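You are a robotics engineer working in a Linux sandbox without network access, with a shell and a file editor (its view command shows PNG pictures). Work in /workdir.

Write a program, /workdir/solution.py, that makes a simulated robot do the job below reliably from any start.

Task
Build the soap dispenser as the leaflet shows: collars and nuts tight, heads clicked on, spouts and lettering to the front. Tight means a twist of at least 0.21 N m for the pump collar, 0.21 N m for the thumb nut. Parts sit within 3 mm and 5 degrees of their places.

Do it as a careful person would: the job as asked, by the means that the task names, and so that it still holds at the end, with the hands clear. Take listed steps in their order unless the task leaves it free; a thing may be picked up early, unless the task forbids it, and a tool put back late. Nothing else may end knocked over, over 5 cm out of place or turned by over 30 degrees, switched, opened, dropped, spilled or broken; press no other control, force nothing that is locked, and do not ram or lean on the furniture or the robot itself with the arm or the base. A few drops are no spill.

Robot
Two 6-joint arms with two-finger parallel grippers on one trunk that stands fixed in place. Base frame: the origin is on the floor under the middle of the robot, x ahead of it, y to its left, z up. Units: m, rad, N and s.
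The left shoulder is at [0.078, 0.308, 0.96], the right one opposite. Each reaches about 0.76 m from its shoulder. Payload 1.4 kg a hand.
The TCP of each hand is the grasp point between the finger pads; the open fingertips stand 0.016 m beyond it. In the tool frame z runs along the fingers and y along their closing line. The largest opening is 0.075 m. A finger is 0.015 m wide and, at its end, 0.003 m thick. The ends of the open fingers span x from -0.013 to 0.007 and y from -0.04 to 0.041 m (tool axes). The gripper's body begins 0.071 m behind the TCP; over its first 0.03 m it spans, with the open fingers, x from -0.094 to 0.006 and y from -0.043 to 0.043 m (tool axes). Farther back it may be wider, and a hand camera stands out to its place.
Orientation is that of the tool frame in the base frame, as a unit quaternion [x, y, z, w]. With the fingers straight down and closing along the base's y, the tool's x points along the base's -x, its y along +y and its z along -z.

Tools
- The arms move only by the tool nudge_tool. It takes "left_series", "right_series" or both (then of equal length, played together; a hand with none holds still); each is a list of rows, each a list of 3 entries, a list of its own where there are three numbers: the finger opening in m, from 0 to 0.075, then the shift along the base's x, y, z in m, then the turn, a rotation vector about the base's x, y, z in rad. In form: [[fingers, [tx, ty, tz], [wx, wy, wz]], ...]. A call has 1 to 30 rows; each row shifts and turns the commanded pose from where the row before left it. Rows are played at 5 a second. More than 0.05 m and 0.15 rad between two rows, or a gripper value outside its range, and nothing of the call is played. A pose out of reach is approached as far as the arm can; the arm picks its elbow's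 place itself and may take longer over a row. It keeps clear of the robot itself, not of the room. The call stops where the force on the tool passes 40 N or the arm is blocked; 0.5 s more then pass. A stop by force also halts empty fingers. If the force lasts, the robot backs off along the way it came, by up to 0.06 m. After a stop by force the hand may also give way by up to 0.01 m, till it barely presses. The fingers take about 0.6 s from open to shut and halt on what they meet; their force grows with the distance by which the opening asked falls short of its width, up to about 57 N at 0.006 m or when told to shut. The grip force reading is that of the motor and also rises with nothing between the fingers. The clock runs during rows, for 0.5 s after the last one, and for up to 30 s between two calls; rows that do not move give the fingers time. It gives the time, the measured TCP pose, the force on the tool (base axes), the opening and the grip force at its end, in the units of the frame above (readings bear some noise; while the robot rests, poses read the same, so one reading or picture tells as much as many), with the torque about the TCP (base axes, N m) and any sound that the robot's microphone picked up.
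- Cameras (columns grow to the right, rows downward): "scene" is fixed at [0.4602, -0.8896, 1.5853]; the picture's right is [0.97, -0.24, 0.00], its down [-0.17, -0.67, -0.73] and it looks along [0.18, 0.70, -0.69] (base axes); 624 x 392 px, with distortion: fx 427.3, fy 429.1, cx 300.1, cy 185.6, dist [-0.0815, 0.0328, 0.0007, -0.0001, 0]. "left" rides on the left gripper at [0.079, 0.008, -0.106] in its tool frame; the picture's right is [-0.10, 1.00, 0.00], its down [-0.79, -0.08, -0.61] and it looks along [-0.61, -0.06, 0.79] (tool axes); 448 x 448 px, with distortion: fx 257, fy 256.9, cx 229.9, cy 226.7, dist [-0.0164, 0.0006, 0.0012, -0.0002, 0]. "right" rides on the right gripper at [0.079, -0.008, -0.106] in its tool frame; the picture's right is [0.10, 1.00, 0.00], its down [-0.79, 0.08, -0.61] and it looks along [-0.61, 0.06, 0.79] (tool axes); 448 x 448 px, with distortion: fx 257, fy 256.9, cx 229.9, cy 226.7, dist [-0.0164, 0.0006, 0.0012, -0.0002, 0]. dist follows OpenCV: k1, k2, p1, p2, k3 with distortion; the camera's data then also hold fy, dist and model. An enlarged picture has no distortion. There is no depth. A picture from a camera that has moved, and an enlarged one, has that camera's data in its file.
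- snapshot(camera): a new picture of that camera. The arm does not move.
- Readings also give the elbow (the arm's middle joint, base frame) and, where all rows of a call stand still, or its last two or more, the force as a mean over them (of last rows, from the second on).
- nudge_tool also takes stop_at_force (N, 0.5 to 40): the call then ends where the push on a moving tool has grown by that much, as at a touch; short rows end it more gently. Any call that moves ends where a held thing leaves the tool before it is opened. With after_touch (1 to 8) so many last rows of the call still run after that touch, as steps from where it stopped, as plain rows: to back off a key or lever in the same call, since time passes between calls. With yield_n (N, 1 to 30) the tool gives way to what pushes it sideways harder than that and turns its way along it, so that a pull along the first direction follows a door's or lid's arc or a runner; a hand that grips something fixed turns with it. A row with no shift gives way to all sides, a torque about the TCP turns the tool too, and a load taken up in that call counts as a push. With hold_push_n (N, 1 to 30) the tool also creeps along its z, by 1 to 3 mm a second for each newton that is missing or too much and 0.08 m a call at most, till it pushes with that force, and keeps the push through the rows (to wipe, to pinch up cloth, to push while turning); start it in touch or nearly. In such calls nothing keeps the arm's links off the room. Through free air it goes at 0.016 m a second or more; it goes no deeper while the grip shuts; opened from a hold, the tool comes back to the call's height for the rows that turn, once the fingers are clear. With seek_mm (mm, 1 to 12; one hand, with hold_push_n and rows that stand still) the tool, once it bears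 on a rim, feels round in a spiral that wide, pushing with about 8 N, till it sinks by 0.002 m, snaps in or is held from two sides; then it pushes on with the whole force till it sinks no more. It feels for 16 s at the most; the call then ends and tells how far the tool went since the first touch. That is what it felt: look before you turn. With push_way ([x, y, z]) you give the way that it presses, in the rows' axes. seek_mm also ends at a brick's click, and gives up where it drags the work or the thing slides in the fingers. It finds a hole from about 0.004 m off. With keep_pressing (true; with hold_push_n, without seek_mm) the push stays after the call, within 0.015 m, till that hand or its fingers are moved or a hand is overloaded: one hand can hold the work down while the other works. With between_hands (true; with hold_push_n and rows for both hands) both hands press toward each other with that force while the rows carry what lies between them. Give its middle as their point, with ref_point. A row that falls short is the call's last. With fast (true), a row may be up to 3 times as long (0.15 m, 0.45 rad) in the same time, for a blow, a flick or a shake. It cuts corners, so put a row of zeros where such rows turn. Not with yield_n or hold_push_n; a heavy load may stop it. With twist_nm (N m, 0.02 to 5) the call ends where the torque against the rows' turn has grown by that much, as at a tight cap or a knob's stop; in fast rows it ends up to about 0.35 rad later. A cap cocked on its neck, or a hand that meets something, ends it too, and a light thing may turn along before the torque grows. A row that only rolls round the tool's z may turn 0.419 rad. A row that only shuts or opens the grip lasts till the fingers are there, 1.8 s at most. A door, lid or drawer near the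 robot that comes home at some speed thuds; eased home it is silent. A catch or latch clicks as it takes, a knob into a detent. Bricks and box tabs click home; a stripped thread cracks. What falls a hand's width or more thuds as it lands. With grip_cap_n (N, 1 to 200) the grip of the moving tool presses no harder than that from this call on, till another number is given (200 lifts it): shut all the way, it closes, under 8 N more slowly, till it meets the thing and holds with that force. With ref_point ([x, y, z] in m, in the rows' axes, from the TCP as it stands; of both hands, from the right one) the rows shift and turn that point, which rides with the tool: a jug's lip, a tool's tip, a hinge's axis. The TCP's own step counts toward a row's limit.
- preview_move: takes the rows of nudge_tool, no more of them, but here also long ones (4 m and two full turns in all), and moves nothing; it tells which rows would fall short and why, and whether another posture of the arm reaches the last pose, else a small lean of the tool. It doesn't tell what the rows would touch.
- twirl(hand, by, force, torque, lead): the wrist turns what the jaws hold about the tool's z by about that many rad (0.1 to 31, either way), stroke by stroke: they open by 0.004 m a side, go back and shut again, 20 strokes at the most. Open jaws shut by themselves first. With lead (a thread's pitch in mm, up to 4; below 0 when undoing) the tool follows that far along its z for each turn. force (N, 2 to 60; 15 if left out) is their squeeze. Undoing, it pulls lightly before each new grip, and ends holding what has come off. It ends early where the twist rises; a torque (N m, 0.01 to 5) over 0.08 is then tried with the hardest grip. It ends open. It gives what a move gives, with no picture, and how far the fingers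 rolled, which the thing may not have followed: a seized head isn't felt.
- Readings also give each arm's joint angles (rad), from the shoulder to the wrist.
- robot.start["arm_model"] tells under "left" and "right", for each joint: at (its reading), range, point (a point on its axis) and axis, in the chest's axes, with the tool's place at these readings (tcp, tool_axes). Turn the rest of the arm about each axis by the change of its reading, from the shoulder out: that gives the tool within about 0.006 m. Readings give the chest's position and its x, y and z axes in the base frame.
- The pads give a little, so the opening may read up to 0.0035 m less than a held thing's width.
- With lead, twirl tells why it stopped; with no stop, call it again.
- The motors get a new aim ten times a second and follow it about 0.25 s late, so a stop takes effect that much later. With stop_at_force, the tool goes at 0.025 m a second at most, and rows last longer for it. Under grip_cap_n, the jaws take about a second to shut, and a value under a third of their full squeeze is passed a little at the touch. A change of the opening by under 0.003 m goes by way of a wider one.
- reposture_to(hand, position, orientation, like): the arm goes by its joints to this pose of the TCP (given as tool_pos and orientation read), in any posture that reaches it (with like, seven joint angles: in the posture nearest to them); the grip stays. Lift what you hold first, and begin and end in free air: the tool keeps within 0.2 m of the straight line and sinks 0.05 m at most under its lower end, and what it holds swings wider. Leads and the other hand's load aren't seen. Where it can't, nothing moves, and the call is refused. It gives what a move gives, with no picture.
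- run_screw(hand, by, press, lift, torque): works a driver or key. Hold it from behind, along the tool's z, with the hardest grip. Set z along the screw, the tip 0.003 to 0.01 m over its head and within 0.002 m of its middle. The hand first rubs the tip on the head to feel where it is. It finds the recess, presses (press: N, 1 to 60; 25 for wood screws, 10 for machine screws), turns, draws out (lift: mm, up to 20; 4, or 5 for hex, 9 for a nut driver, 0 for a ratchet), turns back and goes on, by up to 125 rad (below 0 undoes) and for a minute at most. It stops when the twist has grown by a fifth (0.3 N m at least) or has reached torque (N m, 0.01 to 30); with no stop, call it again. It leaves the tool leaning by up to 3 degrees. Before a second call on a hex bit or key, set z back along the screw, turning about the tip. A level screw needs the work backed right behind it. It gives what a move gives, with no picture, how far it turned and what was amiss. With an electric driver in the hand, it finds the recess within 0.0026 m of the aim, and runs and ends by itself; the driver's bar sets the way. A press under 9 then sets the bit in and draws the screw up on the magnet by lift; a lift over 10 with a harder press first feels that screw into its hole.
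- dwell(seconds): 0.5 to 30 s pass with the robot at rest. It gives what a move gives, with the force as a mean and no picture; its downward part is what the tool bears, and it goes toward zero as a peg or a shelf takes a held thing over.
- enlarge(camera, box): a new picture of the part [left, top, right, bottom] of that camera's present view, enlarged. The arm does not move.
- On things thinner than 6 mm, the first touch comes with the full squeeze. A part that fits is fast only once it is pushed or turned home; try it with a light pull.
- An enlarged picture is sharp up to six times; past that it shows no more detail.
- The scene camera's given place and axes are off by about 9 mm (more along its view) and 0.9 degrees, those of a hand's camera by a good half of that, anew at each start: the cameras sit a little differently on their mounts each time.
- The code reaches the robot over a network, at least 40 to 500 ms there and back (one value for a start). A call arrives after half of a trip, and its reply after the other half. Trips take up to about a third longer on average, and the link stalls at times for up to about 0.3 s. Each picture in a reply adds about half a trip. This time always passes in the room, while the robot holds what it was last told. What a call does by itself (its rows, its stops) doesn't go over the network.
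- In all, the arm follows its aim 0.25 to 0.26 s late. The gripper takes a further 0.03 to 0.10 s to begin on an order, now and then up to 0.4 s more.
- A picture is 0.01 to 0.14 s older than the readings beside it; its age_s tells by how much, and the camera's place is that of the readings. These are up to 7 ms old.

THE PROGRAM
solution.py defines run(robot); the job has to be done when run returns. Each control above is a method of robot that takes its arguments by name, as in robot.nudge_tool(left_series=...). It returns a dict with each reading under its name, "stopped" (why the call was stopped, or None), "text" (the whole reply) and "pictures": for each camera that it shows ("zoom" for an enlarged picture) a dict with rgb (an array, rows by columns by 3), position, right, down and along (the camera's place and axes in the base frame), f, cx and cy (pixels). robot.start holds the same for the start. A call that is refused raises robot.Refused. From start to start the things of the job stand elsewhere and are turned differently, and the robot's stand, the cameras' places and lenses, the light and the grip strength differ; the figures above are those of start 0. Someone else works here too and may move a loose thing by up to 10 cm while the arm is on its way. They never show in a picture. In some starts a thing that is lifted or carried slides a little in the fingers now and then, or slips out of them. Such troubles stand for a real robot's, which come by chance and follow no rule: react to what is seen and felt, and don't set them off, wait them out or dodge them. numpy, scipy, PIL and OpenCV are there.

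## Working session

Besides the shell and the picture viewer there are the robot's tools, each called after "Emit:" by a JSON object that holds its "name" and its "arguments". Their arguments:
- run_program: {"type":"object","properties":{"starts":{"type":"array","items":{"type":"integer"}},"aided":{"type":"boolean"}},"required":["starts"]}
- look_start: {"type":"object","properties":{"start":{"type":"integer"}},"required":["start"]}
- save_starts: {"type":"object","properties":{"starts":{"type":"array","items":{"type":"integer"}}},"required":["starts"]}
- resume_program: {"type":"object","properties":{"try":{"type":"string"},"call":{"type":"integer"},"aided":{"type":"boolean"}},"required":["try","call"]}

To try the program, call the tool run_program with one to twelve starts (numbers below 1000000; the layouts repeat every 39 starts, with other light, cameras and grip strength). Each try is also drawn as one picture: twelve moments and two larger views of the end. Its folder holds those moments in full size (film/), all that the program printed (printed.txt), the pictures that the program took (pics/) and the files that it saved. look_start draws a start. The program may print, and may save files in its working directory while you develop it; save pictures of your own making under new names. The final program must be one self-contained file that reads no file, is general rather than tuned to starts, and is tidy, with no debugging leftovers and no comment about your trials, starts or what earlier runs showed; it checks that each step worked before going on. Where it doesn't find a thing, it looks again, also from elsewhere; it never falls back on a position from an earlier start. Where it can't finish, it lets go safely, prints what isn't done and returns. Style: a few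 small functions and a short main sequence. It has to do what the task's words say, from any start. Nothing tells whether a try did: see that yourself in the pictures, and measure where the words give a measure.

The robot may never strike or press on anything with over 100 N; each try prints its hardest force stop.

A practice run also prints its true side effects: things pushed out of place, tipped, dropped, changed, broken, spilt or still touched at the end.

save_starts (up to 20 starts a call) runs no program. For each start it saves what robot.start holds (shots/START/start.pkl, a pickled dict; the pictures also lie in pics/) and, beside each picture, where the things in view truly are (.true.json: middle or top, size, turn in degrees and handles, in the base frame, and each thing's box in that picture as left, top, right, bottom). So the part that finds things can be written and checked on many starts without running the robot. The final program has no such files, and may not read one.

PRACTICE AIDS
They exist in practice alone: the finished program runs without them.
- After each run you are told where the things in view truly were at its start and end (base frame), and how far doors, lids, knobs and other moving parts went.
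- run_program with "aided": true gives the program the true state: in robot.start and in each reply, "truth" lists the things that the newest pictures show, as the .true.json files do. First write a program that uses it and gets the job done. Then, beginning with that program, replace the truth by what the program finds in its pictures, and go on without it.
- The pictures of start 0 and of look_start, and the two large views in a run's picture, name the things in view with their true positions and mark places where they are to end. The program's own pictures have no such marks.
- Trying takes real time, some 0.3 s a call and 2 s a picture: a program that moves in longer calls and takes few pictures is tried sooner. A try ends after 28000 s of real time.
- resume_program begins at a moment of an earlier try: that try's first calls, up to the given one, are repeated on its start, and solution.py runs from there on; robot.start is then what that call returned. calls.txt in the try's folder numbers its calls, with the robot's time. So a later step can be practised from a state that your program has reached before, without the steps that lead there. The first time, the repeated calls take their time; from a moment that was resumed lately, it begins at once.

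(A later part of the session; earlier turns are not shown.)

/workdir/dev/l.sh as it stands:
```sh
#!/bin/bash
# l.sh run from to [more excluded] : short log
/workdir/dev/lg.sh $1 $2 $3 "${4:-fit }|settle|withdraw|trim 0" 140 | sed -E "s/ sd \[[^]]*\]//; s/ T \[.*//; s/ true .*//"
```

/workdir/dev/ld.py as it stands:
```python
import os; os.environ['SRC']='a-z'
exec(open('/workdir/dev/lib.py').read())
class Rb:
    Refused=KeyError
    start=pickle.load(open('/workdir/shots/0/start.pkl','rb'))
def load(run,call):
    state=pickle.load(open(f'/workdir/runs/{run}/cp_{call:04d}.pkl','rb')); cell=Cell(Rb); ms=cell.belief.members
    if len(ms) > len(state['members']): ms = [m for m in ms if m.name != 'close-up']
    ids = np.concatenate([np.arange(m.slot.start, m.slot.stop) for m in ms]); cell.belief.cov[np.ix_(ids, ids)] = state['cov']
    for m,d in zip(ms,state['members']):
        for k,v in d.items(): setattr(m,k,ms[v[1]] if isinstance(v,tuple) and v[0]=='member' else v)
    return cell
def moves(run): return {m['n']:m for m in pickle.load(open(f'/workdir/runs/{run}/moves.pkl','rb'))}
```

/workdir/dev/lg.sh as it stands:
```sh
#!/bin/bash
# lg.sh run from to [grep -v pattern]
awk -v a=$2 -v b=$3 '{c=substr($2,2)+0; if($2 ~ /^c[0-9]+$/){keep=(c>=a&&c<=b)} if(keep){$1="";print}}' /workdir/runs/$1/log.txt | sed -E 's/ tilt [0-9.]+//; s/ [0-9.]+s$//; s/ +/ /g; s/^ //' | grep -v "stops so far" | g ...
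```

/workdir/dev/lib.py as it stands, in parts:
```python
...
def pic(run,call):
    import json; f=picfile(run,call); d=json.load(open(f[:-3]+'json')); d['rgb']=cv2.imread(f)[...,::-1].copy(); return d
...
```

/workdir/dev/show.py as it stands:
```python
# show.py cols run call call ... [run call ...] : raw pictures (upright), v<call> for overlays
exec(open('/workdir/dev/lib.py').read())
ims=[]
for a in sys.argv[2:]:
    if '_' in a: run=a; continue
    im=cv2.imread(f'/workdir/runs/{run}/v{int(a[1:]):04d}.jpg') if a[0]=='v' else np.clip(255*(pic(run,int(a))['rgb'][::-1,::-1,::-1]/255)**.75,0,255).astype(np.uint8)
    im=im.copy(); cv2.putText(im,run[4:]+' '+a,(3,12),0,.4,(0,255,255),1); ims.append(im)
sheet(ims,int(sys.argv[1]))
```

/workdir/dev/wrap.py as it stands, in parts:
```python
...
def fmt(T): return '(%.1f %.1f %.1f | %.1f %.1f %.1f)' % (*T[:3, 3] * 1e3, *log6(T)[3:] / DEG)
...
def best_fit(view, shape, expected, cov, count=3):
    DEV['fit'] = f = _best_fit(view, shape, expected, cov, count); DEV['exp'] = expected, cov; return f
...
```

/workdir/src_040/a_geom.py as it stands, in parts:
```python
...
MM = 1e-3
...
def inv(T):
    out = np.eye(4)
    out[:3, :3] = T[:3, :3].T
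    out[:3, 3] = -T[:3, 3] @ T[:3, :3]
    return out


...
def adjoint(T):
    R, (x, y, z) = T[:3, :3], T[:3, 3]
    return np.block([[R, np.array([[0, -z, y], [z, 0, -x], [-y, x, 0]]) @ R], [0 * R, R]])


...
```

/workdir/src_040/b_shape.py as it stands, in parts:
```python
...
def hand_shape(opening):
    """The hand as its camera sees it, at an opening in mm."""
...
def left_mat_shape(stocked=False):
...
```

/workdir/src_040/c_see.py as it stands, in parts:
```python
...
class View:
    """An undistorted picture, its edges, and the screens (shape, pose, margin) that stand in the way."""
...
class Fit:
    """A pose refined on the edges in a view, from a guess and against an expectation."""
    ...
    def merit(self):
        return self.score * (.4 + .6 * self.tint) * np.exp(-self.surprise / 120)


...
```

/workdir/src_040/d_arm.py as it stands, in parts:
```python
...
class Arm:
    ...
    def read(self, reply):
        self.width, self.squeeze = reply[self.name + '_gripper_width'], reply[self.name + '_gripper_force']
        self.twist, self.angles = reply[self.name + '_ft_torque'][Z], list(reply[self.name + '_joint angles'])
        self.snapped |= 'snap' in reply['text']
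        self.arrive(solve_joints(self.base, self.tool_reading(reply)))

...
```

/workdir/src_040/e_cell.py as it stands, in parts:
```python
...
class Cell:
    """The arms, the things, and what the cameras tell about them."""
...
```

View /workdir/runs/040_start60/film.png

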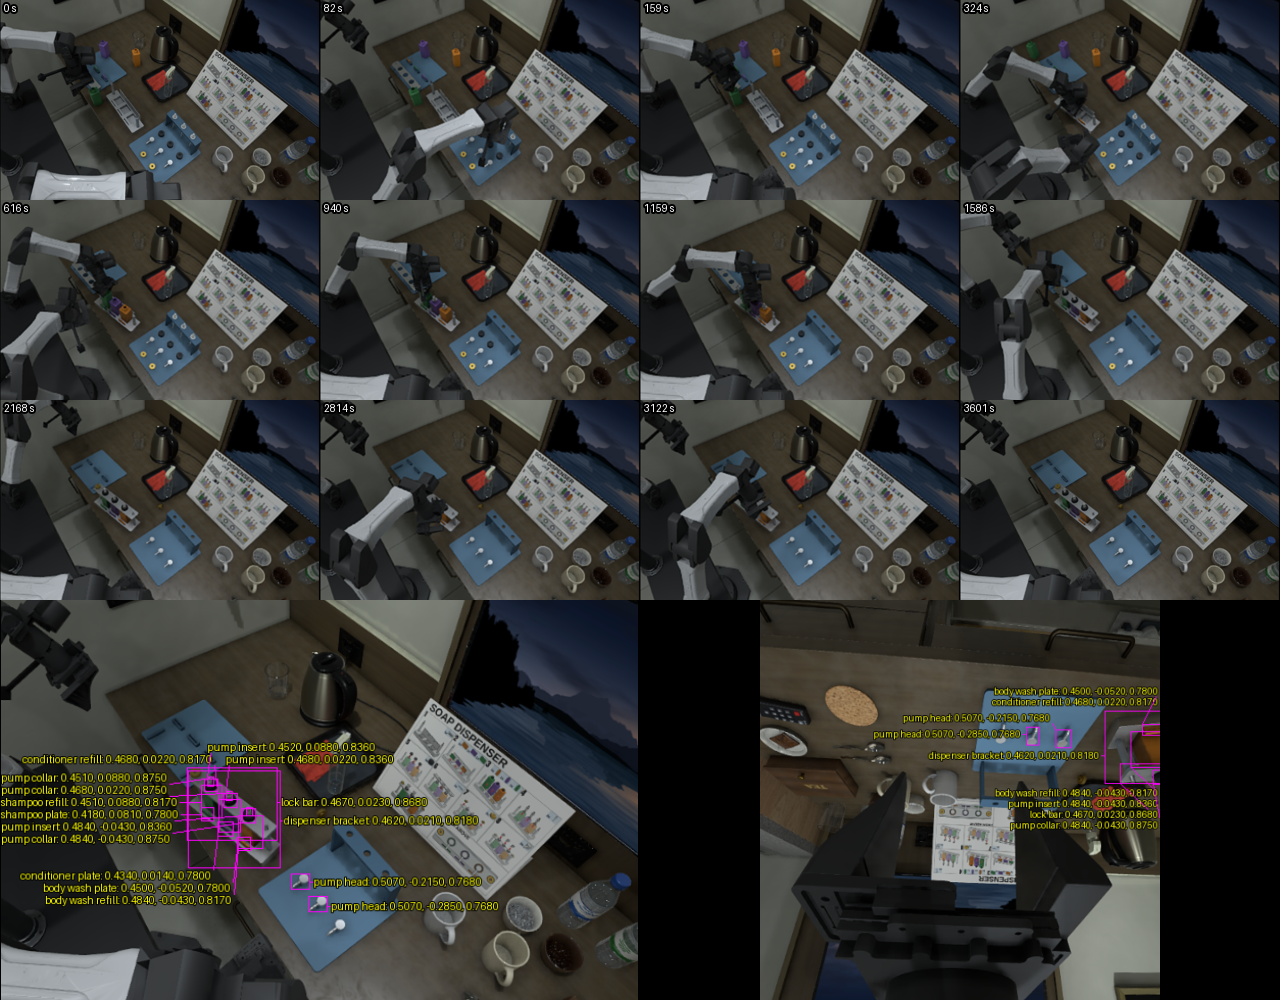

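```bash
cd /workdir; dev/l.sh 040_start60 1185 1222 xxx | grep -v "check_br\|FAILED" | cut -c1-130| tail -52; ls runs/040_start60/v1[12][90-3]*.jpg | tr -d 'a-z/._\n' | sed 's/04060/ /g'; python3 dev/show.py 4 040_start83 v286 v287 v288 287 040_start60 v1224 v1225 v1230 1224
```

```text
c1185 CHECKPOINT nut 1
c1185 rake nut 2
c1185 plan nut 2 right w28 z10 yaw -0 pitch 22 slack 0.96 -> yaw 30 pitch 22 slack 0.69 final
c1185 pick right nut 2
c1188 fit r nut 2 OK sc 0.59 tint 1.00 n 386 sur 7.6 moved (0.45 4.80 0.53 | -0.03 -0.00 0.04)
c1190 fit r nut 2 OK sc 0.62 tint 1.00 n 373 sur 4.8 moved (0.18 0.64 0.52 | -0.07 -0.01 -0.51)
c1191 grip 0.0 -> 27.3 54N
c1193 fit r nut 2 OK sc 0.66 tint 1.00 n 241 sur 0.4 moved (-1.16 0.05 0.79 | 0.21 0.22 0.06)
c1193 enter right
c1195 fit r nut 2 OK sc 0.49 tint 1.00 n 239 sur 0.3 moved (-0.20 -0.10 0.09 | 0.03 0.20 0.04)
c1195 post_observer right
c1197 fit l bracket OK sc 0.41 tint 0.70 n 353 sur 1.3 moved (-2.40 -0.34 -0.10 | -0.04 0.34 -0.15)
c1197 fit l collar 3 OK sc 0.39 tint 1.00 n 36 sur 0.4 moved (-0.13 0.31 -0.07 | -0.00 -0.06 -0.03)
c1197 fit l lock bar OK sc 0.50 tint 1.00 n 545 sur 2.4 moved (-0.28 -0.53 -0.01 | 0.07 -0.12 0.00)
c1197 fit l nut 2 BAD none moved (0.00 0.00 0.00 | 0.00 0.00 0.00)
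c1198 fit r bracket OK sc 0.36 tint 0.97 n 422 sur 21.7 moved (7.29 3.28 4.47 | 0.34 -0.85 0.44)
c1198 fit r collar 3 BAD sc 0.02 tint 0.67 n 58 sur 0.0 moved (0.00 0.00 0.00 | 0.00 0.00 0.00)
c1198 fit r lock bar BAD sc 0.11 tint 0.94 n 429 sur 34.3 moved (0.00 0.00 0.00 | 0.00 0.00 0.00)
c1198 fit r nut 2 OK sc 0.38 tint 1.00 n 73 sur 0.6 moved (-0.04 -0.02 -0.08 | -0.03 0.16 -0.00)
c1198 SEAT nut 2 True (-6.8 1.3 26.3 | -0.2 1.7 0.4)
c1200 fit l bracket OK sc 0.31 tint 1.00 n 38 sur 0.2 moved (0.16 0.14 -0.08 | 0.03 0.01 0.05)
c1200 fit l collar 3 OK sc 0.44 tint 1.00 n 138 sur 2.3 moved (-0.33 -0.09 0.14 | 0.01 -0.03 0.13)
c1200 fit l lock bar OK sc 0.46 tint 1.00 n 452 sur 2.4 moved (-0.06 -0.14 -0.06 | -0.01 0.02 -0.07)
c1200 fit l nut 2 BAD sc 0.47 tint 1.00 n 42 sur 1.1 moved (0.00 0.00 0.00 | 0.00 0.00 0.00)
c1201 fit r bracket BAD sc 0.04 tint 0.80 n 34 sur 0.6 moved (0.00 0.00 0.00 | 0.00 0.00 0.00)
c1201 fit r collar 3 BAD sc 0.01 tint 1.00 n 42 sur 0.1 moved (0.00 0.00 0.00 | 0.00 0.00 0.00)
c1201 fit r lock bar BAD sc 0.11 tint 0.90 n 315 sur 9.8 moved (0.00 0.00 0.00 | 0.00 0.00 0.00)
c1201 fit r nut 2 OK sc 0.50 tint 1.00 n 185 sur 0.2 moved (-0.03 -0.02 0.05 | 0.03 -0.02 -0.06)
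c1201 SEAT nut 2 True (-0.0 0.6 24.3 | -0.1 0.0 -0.1)
c1207 trim 6 (1.36 -0.03 -6.11 | 0.63 -1.14 0.13) -> (0.08 -1.11 -0.54 | 0.68 -0.54 0.06)
c1208 fit r bracket BAD sc 0.12 tint 0.90 n 24 sur 0.0 moved (0.00 0.00 0.00 | 0.00 0.00 0.00)
c1208 fit r collar 3 BAD sc 0.07 tint 1.00 n 34 sur 3.6 moved (0.00 0.00 0.00 | 0.00 0.00 0.00)
c1208 fit r lock bar BAD sc 0.19 tint 1.00 n 259 sur 15.5 moved (0.00 0.00 0.00 | 0.00 0.00 0.00)
c1208 fit r nut 2 OK sc 0.47 tint 1.00 n 183 sur 0.2 moved (-0.11 -0.04 0.07 | -0.00 0.03 0.00)
c1208 SEAT nut 2 False (1.0 1.2 19.2 | -0.3 0.2 -0.1)
c1209 fit r bracket OK sc 0.33 tint 0.82 n 477 sur 1.4 moved (2.23 0.77 0.61 | -0.02 -0.04 -0.14)
c1214 trim 5 (1.37 0.02 -0.44 | 0.58 -0.64 -0.09) -> (0.08 -0.44 -0.62 | 0.98 -0.08 -0.12)
c1215 fit r bracket BAD sc 0.09 tint 0.60 n 24 sur 0.4 moved (0.00 0.00 0.00 | 0.00 0.00 0.00)
c1215 fit r collar 3 BAD sc 0.00 tint 0.00 n 40 sur 0.0 moved (0.00 0.00 0.00 | 0.00 0.00 0.00)
c1215 fit r lock bar BAD sc 0.12 tint 1.00 n 280 sur 7.9 moved (0.00 0.00 0.00 | 0.00 0.00 0.00)
c1215 fit r nut 2 OK sc 0.48 tint 1.00 n 182 sur 0.1 moved (-0.02 -0.01 0.01 | 0.00 -0.01 0.02)
c1215 SEAT nut 2 False (1.3 0.2 19.4 | -0.7 -0.3 0.1)
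c1216 fit r bracket OK sc 0.30 tint 0.83 n 515 sur 0.4 moved (0.20 1.02 0.09 | -0.00 -0.09 0.16)
c1218 sink 8.1 4 True 2 moved (-1.59 -0.40 -9.51 | -0.48 0.97 0.03) F [-4.5, -2.4, 1.6]
c1218 push_home
 1102 1108 1114 1120 1126 1137 1190 1193 1195 1197 1198 1200 1201 1208 1209 1215 1216 1224 1225 1230 1231 1232
```

View /workdir/dev/v.png

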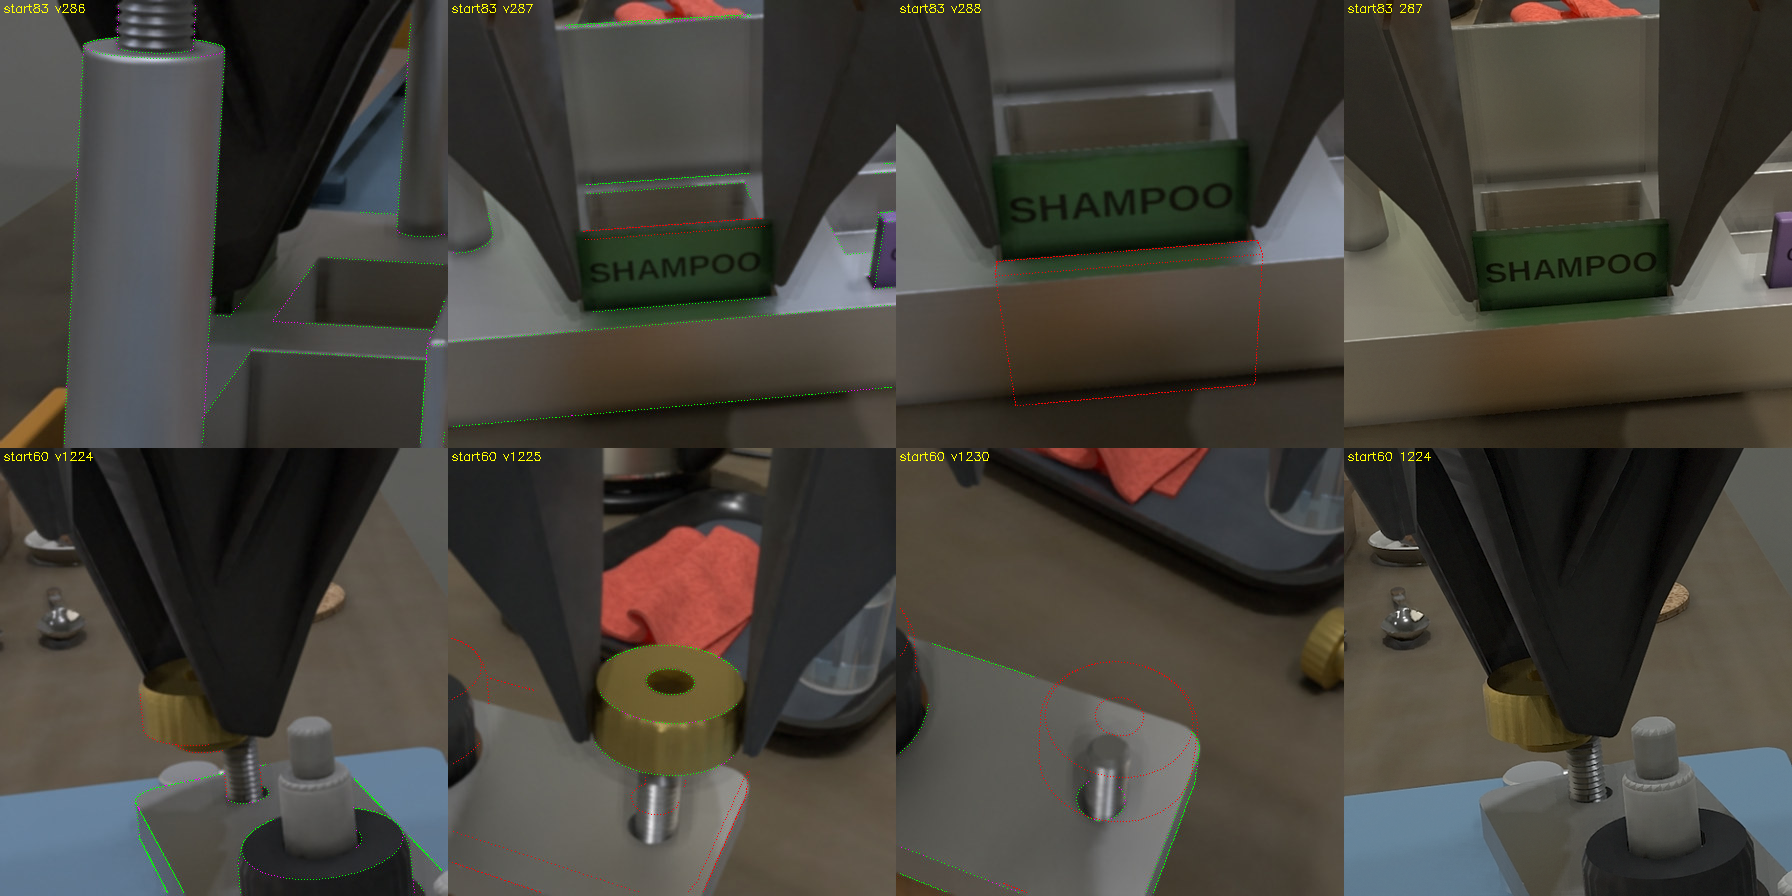

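```bash
cd /workdir; dev/l.sh 040_start79 920 975 xxx | grep -v "check_br\|FAILED" | cut -c1-130| head -44; grep -h "plan lock" runs/040_*/log.txt | cut -c1-110; python3 dev/show.py 4 040_start60 v1197 v1198 v1201 v1209 040_start83 v424 v425 v426 040_start79 $(ls runs/040_start79/v092*.jpg | tail -1 | sed 's/.*v0*/v/; s/.jpg//') 2>&1 | tail -1
```

```text
c920 grip 45.0 -> 45.0 0N
c921 fit r orange refill OK sc 0.61 tint 1.00 n 71 sur 3.6 moved (-0.49 0.54 -0.27 | 0.05 0.03 -0.18)
c921 fit r insert 3 OK sc 0.39 tint 1.00 n 83 sur 1.4 moved (-0.13 -0.16 0.24 | -0.08 0.06 0.05)
c921 fit r collar 3 OK sc 0.42 tint 1.00 n 203 sur 0.1 moved (-0.01 0.01 0.04 | 0.00 -0.05 -0.01)
c921 SEAT collar 3 True (-0.0 0.0 0.0 | 0.0 -0.0 -0.0)
c922 CHECKPOINT collar 3
c922 plan lock bar left w46 z6 yaw -91 pitch 22 slack 0.65 -> yaw -85 pitch 22 slack 0.55 final
c922 pick left lock bar
c925 fit l lock bar OK sc 0.66 tint 0.91 n 814 sur 11.5 moved (0.89 -0.46 0.56 | 0.44 2.37 -0.12)
c927 fit l lock bar OK sc 0.65 tint 0.91 n 910 sur 1.2 moved (0.12 -0.01 -0.04 | 0.09 0.43 0.01)
c930 trim 3 (0.02 1.43 -2.67 | 0.19 1.08 -0.00) -> (-0.95 0.42 0.01 | 0.23 1.25 -0.03)
c931 grip 0.0 -> 45.6 52N
c932 STOPPED stopped in row 5 (left hand): the held thing left the tool; the commanded pose is now the measured one
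c932 > stopped in row 5 (left hand): the held thing left the tool; the commanded pose is now the measured one
c932 TROUBLE in pick the left arm was stopped in row 5 (left hand): the held thing left the tool; the commanded pose is now the me
c932 recover
c934 lose lock bar
c936 grip 57.0 -> 57.1 0N
c939 fit l bracket OK sc 0.33 tint 0.98 n 409 sur 0.8 moved (3.82 0.14 -0.53 | 0.07 0.05 2.83)
c939 find_again lock bar
c941 discover l lock bar sc 0.53 tint 0.89 n 400 sur 1.2 (366.4 220.4 767.0 | 0.3 -0.1 -0.7)
c941 plan lock bar left w46 z6 yaw -91 pitch 22 slack 0.65 -> yaw -82 pitch 22 slack 0.55 final
c941 pick left lock bar
c943 fit l lock bar OK sc 0.67 tint 0.91 n 797 sur 0.2 moved (0.49 0.24 0.22 | 0.07 0.04 -0.21)
c945 fit l lock bar OK sc 0.65 tint 0.91 n 877 sur 0.5 moved (0.33 -0.26 -0.20 | 0.03 -0.08 -0.17)
c946 trim 1 (-0.13 -0.39 -2.76 | -0.06 0.34 -0.24) -> (0.36 0.25 0.06 | 0.14 0.03 -0.13)
c947 grip 0.0 -> 45.5 53N
c949 fit l lock bar OK sc 0.58 tint 0.91 n 745 sur 0.2 moved (-0.11 0.42 -0.02 | -0.11 0.21 -0.12)
c949 enter left
c950 STOPPED stopped in row 10 (left hand): the held thing left the tool; the commanded pose is now the measured one
c950 > heard: thud
c950 > stopped in row 10 (left hand): the held thing left the tool; the commanded pose is now the measured one
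c950 TROUBLE in enter the left arm was stopped in row 10 (left hand): the held thing left the tool; the commanded pose is now the 
c950 recover
c952 lose lock bar
c954 grip 69.1 -> 69.2 0N
c957 fit l bracket OK sc 0.32 tint 0.83 n 502 sur 0.6 moved (-0.74 0.87 -0.81 | 0.09 0.19 0.09)
c957 find_again lock bar
c959 discover l lock bar sc 0.52 tint 0.88 n 451 sur 2.7 (364.6 218.1 765.6 | -0.2 -0.2 -3.6)
c959 plan lock bar left w46 z6 yaw -93 pitch 22 slack 0.61 -> yaw -82 pitch 22 slack 0.55 final
c959 pick left lock bar
c961 fit l lock bar OK sc 0.68 tint 0.91 n 786 sur 2.3 moved (0.40 -4.55 0.21 | 0.17 0.27 0.09)
c963 fit l lock bar OK sc 0.66 tint 0.91 n 874 sur 1.2 moved (0.08 -0.90 -0.30 | -0.01 0.04 -0.19)
c966 trim 3 (-0.84 -0.49 -1.90 | 0.05 0.07 -0.24) -> (-0.37 -0.28 -0.65 | 0.76 -0.38 -0.32)
1686.3 c923 plan lock bar left w46 z6 yaw -269 pitch 15 slack 0.54 -> yaw -96 pitch 15 slack 0.52 final 0.0s
1445.7 c931 plan lock bar left w46 z6 yaw -264 pitch 22 slack 0.44 -> yaw -76 pitch 22 slack 0.67 final 0.0s
1346.6 c962 plan lock bar left w46 z6 yaw 88 pitch 15 slack 0.68 -> yaw -97 pitch 15 slack 0.50 final 0.0s
1807.8 c1015 plan lock bar left w46 z6 yaw -88 pitch 30 slack 0.69 -> yaw -99 pitch 30 slack 0.59 final 0.0s
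1344.3 c855 plan lock bar right w46 z6 yaw -270 pitch 30 slack 0.62 -> yaw 74 pitch 30 slack 0.97 final 0.0s
1500.1 c887 plan lock bar left w46 z6 yaw -91 pitch 22 slack 0.50 -> yaw -88 pitch 22 slack 0.51 final 0.0s
1521.1 c927 plan lock bar left w46 z6 yaw -92 pitch 30 slack 0.42 -> yaw -93 pitch 30 slack 0.54 final 0.0s
1425.0 c897 plan lock bar left w46 z6 yaw -269 pitch 22 slack 0.46 -> yaw -94 pitch 22 slack 0.58 final 0.0s
1572.4 c981 plan lock bar left w46 z6 yaw -87 pitch 38 slack 0.53 -> yaw -99 pitch 38 slack 0.62 final 0.0s
1629.5 c1021 plan lock bar left w46 z6 yaw -92 pitch 38 slack 0.33 -> yaw -92 pitch 38 slack 0.68 final 0.0s
1400.6 c922 plan lock bar left w46 z6 yaw -91 pitch 22 slack 0.65 -> yaw -85 pitch 22 slack 0.55 final 0.0s
1428.7 c941 plan lock bar left w46 z6 yaw -91 pitch 22 slack 0.65 -> yaw -82 pitch 22 slack 0.55 final 0.0s
1454.9 c959 plan lock bar left w46 z6 yaw -93 pitch 22 slack 0.61 -> yaw -82 pitch 22 slack 0.55 final 0.0s
```

View /workdir/dev/v.png

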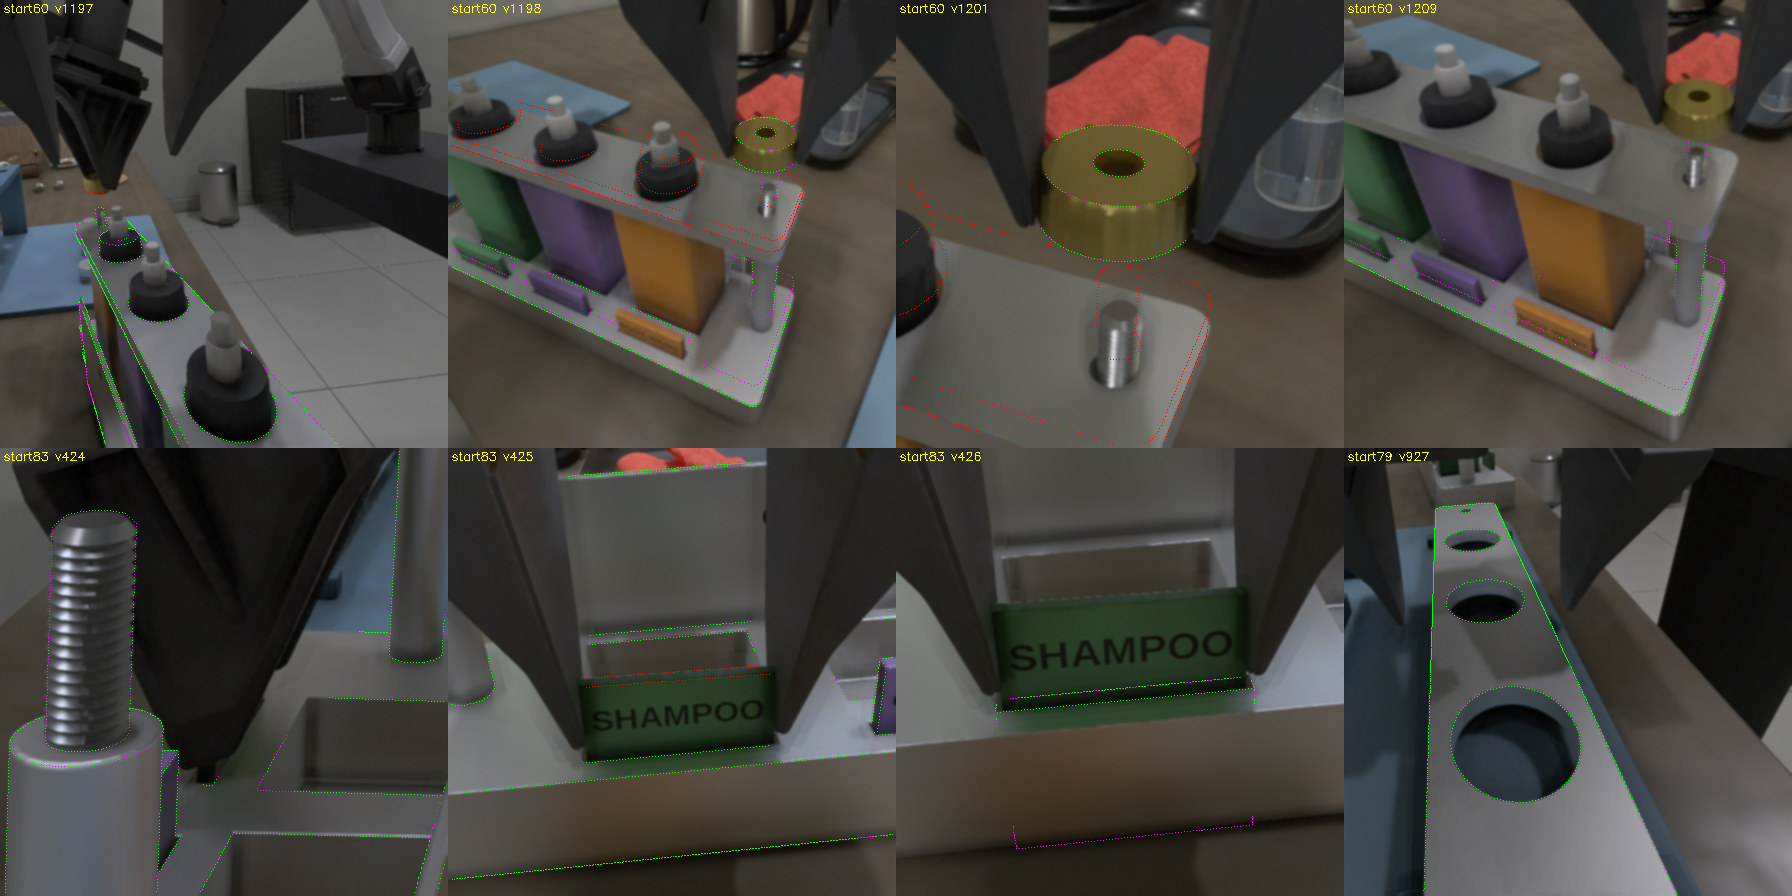

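```bash
cd /workdir; grep -n "watch_seat\|\.look\|measure" dev/wrap.py | cut -c1-220; grep "c426 \|c611 " runs/040_start83/log.txt | grep fit | cut -c1-120; cat > dev/t.py <<'EOF'
exec(open('/workdir/dev/ld.py').read())
from PIL import Image
cell=Cell(Rb); SH={m.name:m.shape for m in cell.things}; SH['left mat']=left_mat_shape()
def vw(run,f,a):
    g=np.array(Image.open(f"runs/{run}/pics/000_{a}.png").convert('RGB'))[370:440,160:300].mean((0,1))
    view=View(pic(run,f['pic']),g.mean()/g); view.screens=[(SH[a],b,c) for a,b,c in f['screens'][:-2] if a in SH]+[(hand_shape(round(f['widths'][1]/MM)),)+f['screens'][-1][1:]]; return view
run='040_start83'; F=pickle.load(open(f'runs/{run}/fits.pkl','rb'))
for n in 288,337,381,426,468,524,565,611:
    f=[f for f in F if f['pic']==n][0]; view=vw(run,f,'left')
    expected,cov=f['exp'],f['cov']; sh=SH[f['name']]
    near,far=Fit(view,sh,expected,expected,cov,2),best_fit(view,sh,expected,cov)
    print(n,'near %.3f %.2f'%(near.merit(),near.tint),fmt(inv(expected)@near.pose),'far %.3f %.2f'%(far.merit(),far.tint),fmt(inv(expected)@far.pose))
run='040_start60'; F=pickle.load(open(f'runs/{run}/fits.pkl','rb'))
for n in 1198,1209:
    f=[f for f in F if f['pic']==n][0]; view=vw(run,f,'right')
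    fit=best_fit(view,SH['bracket'],f['exp'],f['cov']); print(n,'bracket',fit.merit(),fit.count)
    T=[b for a,b,c in f['screens'] if a=='lock bar'][0]; A=adjoint(inv(T)@f['exp']); view.screens=[s for s in view.screens if s[0] is not SH['lock bar']]
    fit=best_fit(view,SH['lock bar'],T,A@f['cov']@A.T); print('bar',fit.merit(),fit.count,fit.surprise,fmt(inv(T)@fit.pose))
EOF
python3 dev/t.py; cat > dev/t2.py <<'EOF'
import re,glob,collections,numpy as np
D=collections.defaultdict(list)
for f in glob.glob('runs/039_*/log.txt')+glob.glob('runs/040_*/log.txt'):
    held=None
    for l in open(f):
        if m:=re.search(r' pick (\w)\w+ (.*?)\s*$',l): cand=m[1],m[2]
        if re.search(r' enter \w+',l) and 'TROUBLE' not in l: held=cand
        if 'let_go' in l or 'TROUBLE' in l: held=None
        if (m:=re.search(r'fit (\w) (.*?) OK sc (\S+) tint (\S+) n (\d+)',l)) and (m[1],m[2])==held: D[re.sub(r' \d','',m[2])].append(float(m[4]))
for k,v in D.items(): print(k,len(v),np.percentile(v,[0,.5,2,10]).round(2))
EOF
python3 dev/t2.py
```

```text
39:_measure = Cell.measure
40:def measure(s, view, arm, thing, *a):
41:    DEV['fit'] = None; t = time.process_time(); good = _measure(s, view, arm, thing, *a); f = DEV['fit']; e, cov = DEV['exp']
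46:Cell.measure = measure
53:_fingers = Cell.measure_fingers
54:def measure_fingers(s, arm):
56:Cell.measure_fingers = measure_fingers
 717.1 c426  fit l green plate OK sc 0.31 tint 1.00 n 203 sur 11.6 moved (-8.86 -0.03 -14.38 | -0.28 4.30 0.11)  0.1s
 984.6 c611  fit l green plate OK sc 0.32 tint 1.00 n 204 sur 8.2 moved (-7.88 0.05 -14.09 | -0.16 2.77 -0.04)  0.1s
288 near 0.157 0.80 (0.1 -0.0 -0.1 | -0.0 0.4 0.0) far 0.062 0.08 (-10.6 -0.2 -13.9 | -0.1 -0.2 0.0)
337 near 0.163 0.80 (0.4 -0.1 -0.4 | -0.2 1.3 0.1) far 0.056 0.00 (-12.1 -0.0 -12.8 | -0.3 0.3 -0.0)
381 near 0.155 0.80 (0.3 -0.0 -0.4 | -0.1 1.1 0.1) far 0.058 0.08 (-10.9 -0.1 -13.7 | -0.2 0.8 0.1)
426 near 0.180 0.80 (0.6 0.0 -2.1 | -0.0 8.6 -0.0) far 0.284 1.00 (-9.1 -0.2 -14.3 | -0.7 4.5 0.4)
468 near 0.177 0.80 (0.2 -0.0 -0.4 | -0.1 0.9 0.0) far 0.048 0.00 (-12.1 0.0 -12.9 | -0.3 -0.0 0.1)
524 near 0.178 0.67 (0.6 0.1 -1.8 | 0.2 7.5 -0.1) far 0.054 0.00 (-11.0 0.1 -13.6 | -0.0 0.2 -0.1)
565 near 0.167 0.67 (0.7 -0.1 -2.2 | -0.2 9.1 0.0) far 0.065 0.08 (-11.5 -0.0 -13.4 | -0.2 0.6 0.1)
611 near 0.154 0.80 (0.6 -0.1 -0.8 | -0.3 2.5 0.1) far 0.300 1.00 (-8.2 0.2 -13.9 | -0.1 2.9 -0.1)
1198 bracket 0.2988295946098774 422
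bar 0.37043502704454584 441 1.0688056435535973 (-1.0 0.6 0.5 | 0.0 0.1 0.2)
1209 bracket 0.29478547841529285 477
bar 0.37313560784978483 480 9.338256377634815 (-5.2 -1.5 -2.1 | -0.2 0.4 -0.3)
orange plate 159 [0.55 0.61 0.62 0.8 ]
purple plate 147 [0.17 0.25 0.6  0.94]
green plate 169 [0.5  0.53 0.7  0.8 ]
orange refill 170 [0.72 0.73 0.75 0.8 ]
purple refill 157 [0.69 0.71 0.82 0.87]
green refill 147 [0.6  0.62 0.64 0.77]
insert 467 [0.41 0.47 0.52 0.64]
collar 468 [0.41 0.77 0.91 1.  ]
lock bar 328 [0.82 0.82 0.85 0.89]
nut 290 [0.92 0.94 0.96 1.  ]
head 351 [0.94 0.95 0.97 1.  ]
```

```bash
cd /workdir; wc -l src/*.py; cat src/e_cell.py
```

```text
   172 src/a_geom.py
   281 src/b_shape.py
   287 src/c_see.py
   332 src/d_arm.py
   199 src/e_cell.py
   251 src/f_move.py
   112 src/g_plan.py
   300 src/h_hand.py
    92 src/i_screw.py
   201 src/j_clear.py
   115 src/z_main.py
  2342 total


# ---------------------------------------------------------------- the work place and how it is looked at

NESTED, ADRIFT = doubt(1.5, .4, 2, 2), doubt(60, .4, .3, 8)
IN_HAND = np.array([1.5 * MM, .4 * MM, 1.5 * MM, 1 * DEG, 2.5 * DEG, 1 * DEG])
SLIDE = IN_HAND * [1, .1, 1, .1, 1, .1]


def slide_doubt(thing):
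    """The doubt that a slide in the fingers adds to a held thing's pose."""
    lever = adjoint(inv(thing.local) @ shift(PINCH))
    return lever * (4 * SLIDE) ** 2 @ lever.T


def convincing(fit, least):
    return bool(fit and fit.surprise < 45 and fit.tint > .15 and (fit.score > .38 or fit.count >= 25 and fit.merit() > least))


def apparent_radius(view, arm, shape):
    """About how many pixels a shape on the table reaches from its middle."""
    return view.focus / (arm.camera.pose()[Z, 3] - TABLE) * np.linalg.norm(np.ptp(shape.points, axis=0)) / 2.4


class Seat(collections.namedtuple('Seat', 'parent local entry clear mouth rest lead')):
    """Where a part belongs.

    Above that place it meets the tight fit at entry, is free of all at clear and meets its thread, whose pitch is
    lead, at rest; mouth is the height of the tight fit's rim.
    """

    def pose(self):
        return self.parent.pose() @ self.local

    def height(self, thing):
        return (inv(self.pose()) @ thing.pose())[Z, 3]

    def holds(self, thing):
        return thing.parent is self.parent and self.height(thing) < .0025 + (self.entry if self.lead else 0)


def seats(cell):
    """Every part with its seat, in the leaflet's order."""
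    def on(parent, x, y, z, entry, clear=0, mouth=0, rest=0, lead=0):
        sizes = np.array([entry, clear or entry, mouth or entry, rest, lead]) * MM
        return Seat(parent, shift(x * MM, y * MM, z * MM), *sizes)

    bracket, rows = cell.bracket, sorted(ROWS.values())
    return {**{plate: on(bracket, -34, y, 15, 11) for plate, y in zip(cell.plates[::-1], rows)},
            **{refill: on(bracket, 0, y, 5, 21) for refill, y in zip(cell.refills[::-1], rows)},
            **{insert: on(refill, 0, 0, 11.5, 35.5, 112.5, 112.5) for insert, refill in zip(cell.inserts, cell.refills)},
            **{collar: on(refill, 0, 0, 112.5, 14, 38, rest=8.5, lead=3) for collar, refill in zip(cell.collars, cell.refills)},
            cell.bar: on(bracket, 0, 0, 113.8, 22.2, 41),
            **{nut: on(bracket, 0, y, 121.8, 14.2, rest=9, lead=1.25) for nut, y in zip(cell.nuts, POSTS)},
            **{head: on(insert, 0, 0, 130.8, 8.2) for head, insert in zip(cell.heads, cell.inserts)}}


class Cell:
    """The arms, the things, and what the cameras tell about them."""

    def __init__(self, robot):
        self.belief = belief = Belief()
        self.left, self.right = self.arms = [Arm(robot, belief, name) for name in ('left', 'right')]
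        self.mats = [Thing(belief, 'left mat', left_mat_shape(True)), Thing(belief, 'right mat', right_mat_shape())]
        self.room, self.fence = room_shape(35), room_shape(230)
        self.trunk = Shape().box((-100, 185), (-450, 450), (740, 900), 20)
        self.keep_out = Shape().lathe((240, 0), (240, 165))     # where a bracket that is lost may stand
        self.bracket = Thing(belief, 'bracket', bracket_shape())
        self.plates = [Thing(belief, colour + ' plate', plate_shape(colour)) for colour in ROWS]
        self.refills = [Thing(belief, colour + ' refill', refill_shape(colour)) for colour in ROWS]
        self.inserts, self.collars, self.heads, self.nuts = (
            [Thing(belief, f'{name} {k + 1}', shape()) for k in range(count)] for name, shape, count in (
                ('insert', insert_shape, 3), ('collar', collar_shape, 3), ('head', head_shape, 3),
                ('nut', nut_shape, 2)))
        self.bar = Thing(belief, 'lock bar', bar_shape())
        self.things = [member for member in belief.members if getattr(member, 'shape', None)]
        self.seats, self.missing, self.dice = seats(self), {}, np.random.default_rng(0)
        self.troubles = Trouble, robot.Refused, ValueError

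    def other(self, arm):
        return self.arms[arm is self.left]

    def site(self):
        """The level frame of the right mat, in which the room is laid out."""
        return shift(*self.mats[1].local[:2, 3], TABLE + MAT) @ turn(Z, heading(self.mats[1].local))

    def known(self, *but):
        return [thing for thing in self.things if thing.placed() and thing not in but]

    def floor(self, points):
        """Index of the mat under each point, or -1 for the table."""
        index = np.full(len(points), -1)
        for k, mat in enumerate(self.mats):
            if mat.local is not None:
                block = mat.shape.blocks[0]
                index[(abs(apply(inv(mat.pose()), points) - block[:3]) < block[3:6])[:, :2].all(1)] = k
        return index

    def hang_screens(self, view, arm, thing):
        to_camera = inv(arm.camera.pose())
        view.screens = [(other.shape, to_camera @ other.pose(), 0 if other is thing.parent else .6 * MM)
                        for other in self.known(thing)]
        view.screens += [(shape, to_camera @ pose, 3 * MM) for shape, pose in self.other(arm).bodies()]
        view.screens += [(arm.bodies()[-1][0], to_camera @ arm.pose(), 1.5 * MM)]

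    def measure(self, view, arm, thing, least=GOOD_FIT):
        """Fits a thing near where it is believed to be, and learns from the fit if it is good."""
        self.hang_screens(view, arm, thing)
        expected, cov = self.belief.expect(arm.eye_on(thing), thing)
        fit = best_fit(view, thing.shape, expected, cov)
        if not convincing(fit, least) and thing is self.other(arm).held:
            fit = best_fit(view, thing.shape, expected, cov + slide_doubt(thing))
            if not convincing(fit, 1.5 * least) or fit.count < 50:
                return False
            thing.loosen(4 * SLIDE, PINCH)
        if convincing(fit, least):
            self.belief.learn(arm.eye_on(thing), thing, fit.pose, fit.weight, fit.pull)
        return convincing(fit, least)

    def look(self, arm, *things, at=None, margin=.012, least=GOOD_FIT):
        """Measures things in one picture that frames them, or the points at; tells which were seen."""
        points = np.concatenate([apply(thing.pose(), thing.shape.points) for thing in things]) if at is None else at
        view = arm.photograph(points, margin)
        return [self.measure(view, arm, thing, least) for thing in things]

    def measure_fingers(self, arm):
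        """Learns from the fingers' outline how the camera sits on the hand."""
        view = arm.photograph(apply(arm.pose(), np.zeros((1, 3))), arm.width / 2 + .024)
        fit = best_fit(view, hand_shape(round(arm.width / MM)), *self.belief.expect(arm.camera, arm), 5)
        good = fit is not None and fit.merit() > .25
        if good:
            self.belief.learn(arm.camera, arm, fit.pose, fit.weight, fit.pull)
        return good

    def resting_poses(self, view, arm, thing, region, spacing, yaws):
        """Batches of poses, turned alike, in which a thing could rest on pixels of its colour."""
        shape, camera = thing.shape, arm.camera.pose()
        mask = cv2.dilate(view.mask(shape.colour).astype(np.uint8), np.ones((5, 5))) | view.blind
        pixels = np.mgrid[:view.size[0]:spacing, :view.size[1]:spacing].reshape(2, -1).T
        rays = view.rays(pixels[view.sample(mask, pixels) > 0]) @ camera[:3, :3].T
        rays = rays[rays[:, Z] < -.1]
        bulk = shape.blocks[shape.blocks[:, 3:6].prod(1).argmax(), :3]
        for rest in shape.rests:
            on = lambda level: camera[:3, 3] + rays * ((level + apply(rest, bulk)[Z] - camera[Z, 3]) / rays[:, Z])[:, None]
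            places = on(TABLE + MAT * ((self.floor(on(TABLE + MAT / 2)) >= 0) | (thing in self.mats)))
            places = places[region(places)]
            for yaw in yaws(rest) if len(places) else ():
                poses = np.tile(turn(Z, yaw) @ rest, (len(places), 1, 1))
                poses[:, :3, 3] = places - poses[0, :3, :3] @ bulk
                yield poses

    def likely_poses(self, view, arm, thing, region, sector, spacing):
        shape, to_camera = thing.shape, inv(arm.camera.pose())
        step = np.clip(1.5 * spacing / apparent_radius(view, arm, shape), 3 * DEG, 15 * DEG)

        def yaws(rest):
            half = min(sector, np.pi / len(shape.turns)) if rest[Z, Z] ** 2 > .99 else np.pi
            return np.arange(-int(half / step), int(half / step) + 1) * step

        batches, blurred = list(self.resting_poses(view, arm, thing, region, spacing, yaws)), view.blurred(spacing / 2)
        if not batches:
            return []
        poses = np.concatenate(batches)
        scores = np.concatenate([sightings(blurred, shape, to_camera, batch, spacing) for batch in batches])
        best = np.argsort(-scores)[:min(3000, (scores > scores.max() / 3).sum())]
        marks = np.c_[poses[best, :3, 3], poses[best, 2, :3] * .03, poses[best, :2, 2] * .03, poses[best, :2, 0] * .03 / len(shape.turns)]
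        return [poses[best[k]] for k in peaks(scores[best], marks, .018, 6)]

    def discover(self, view, arm, thing, region, sector=np.pi, nests=()):
        """Searches a view for a thing that sits in one of its nests, or rests in a region, turned within a sector."""
        thing.forget()
        self.hang_screens(view, arm, thing)
        view.blind = view.shadow(*view.screens[-4:])
        spacing = int(np.clip(apparent_radius(view, arm, thing.shape) / 16, 3, 11))
        for options in lambda: nests, lambda: [(None, T) for T in self.likely_poses(view, arm, thing, region, sector, spacing)]:
            tried = [(*self.try_pose(view, arm, thing, *option, spacing), option) for option in options()]
            merit, fit, (parent, local) = max(tried, key=lambda entry: entry[0], default=(0, None, (None, None)))
            if merit > GOOD_FIND:
                thing.put(parent, local, NESTED if parent else ADRIFT)
                return fit
        thing.forget()

    def try_pose(self, view, arm, thing, parent, local, spacing):
        thing.put(parent, local, NESTED if parent else ADRIFT)
        if self.crowded(thing):
            return 0, None
        self.hang_screens(view, arm, thing)
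        shape, (expected, cov) = thing.shape, self.belief.expect(arm.camera, thing)
        fit = best_fit(view, shape, expected, cov if parent else pinned(view, shape, expected, cov, spacing), 2)
        if not fit or fit.count < 20:
            return 0, None
        spill = 0 if parent else coloured_share(view, shape.colour, view.pixels(apply(fit.pose, halo(view, shape, fit.pose))))[0]
        return fit.merit() * fit.tint * (1 - spill / 2) ** 2, fit

    def crowded(self, thing):
        """Whether a thing, as it is believed to lie, would be deep inside another."""
        core = apply(thing.pose(), thing.shape.core)
        return any((other.shape.distance(apply(inv(other.pose()), core)) < 0).mean() > .3
                   for other in self.known(thing, *self.mats))
```

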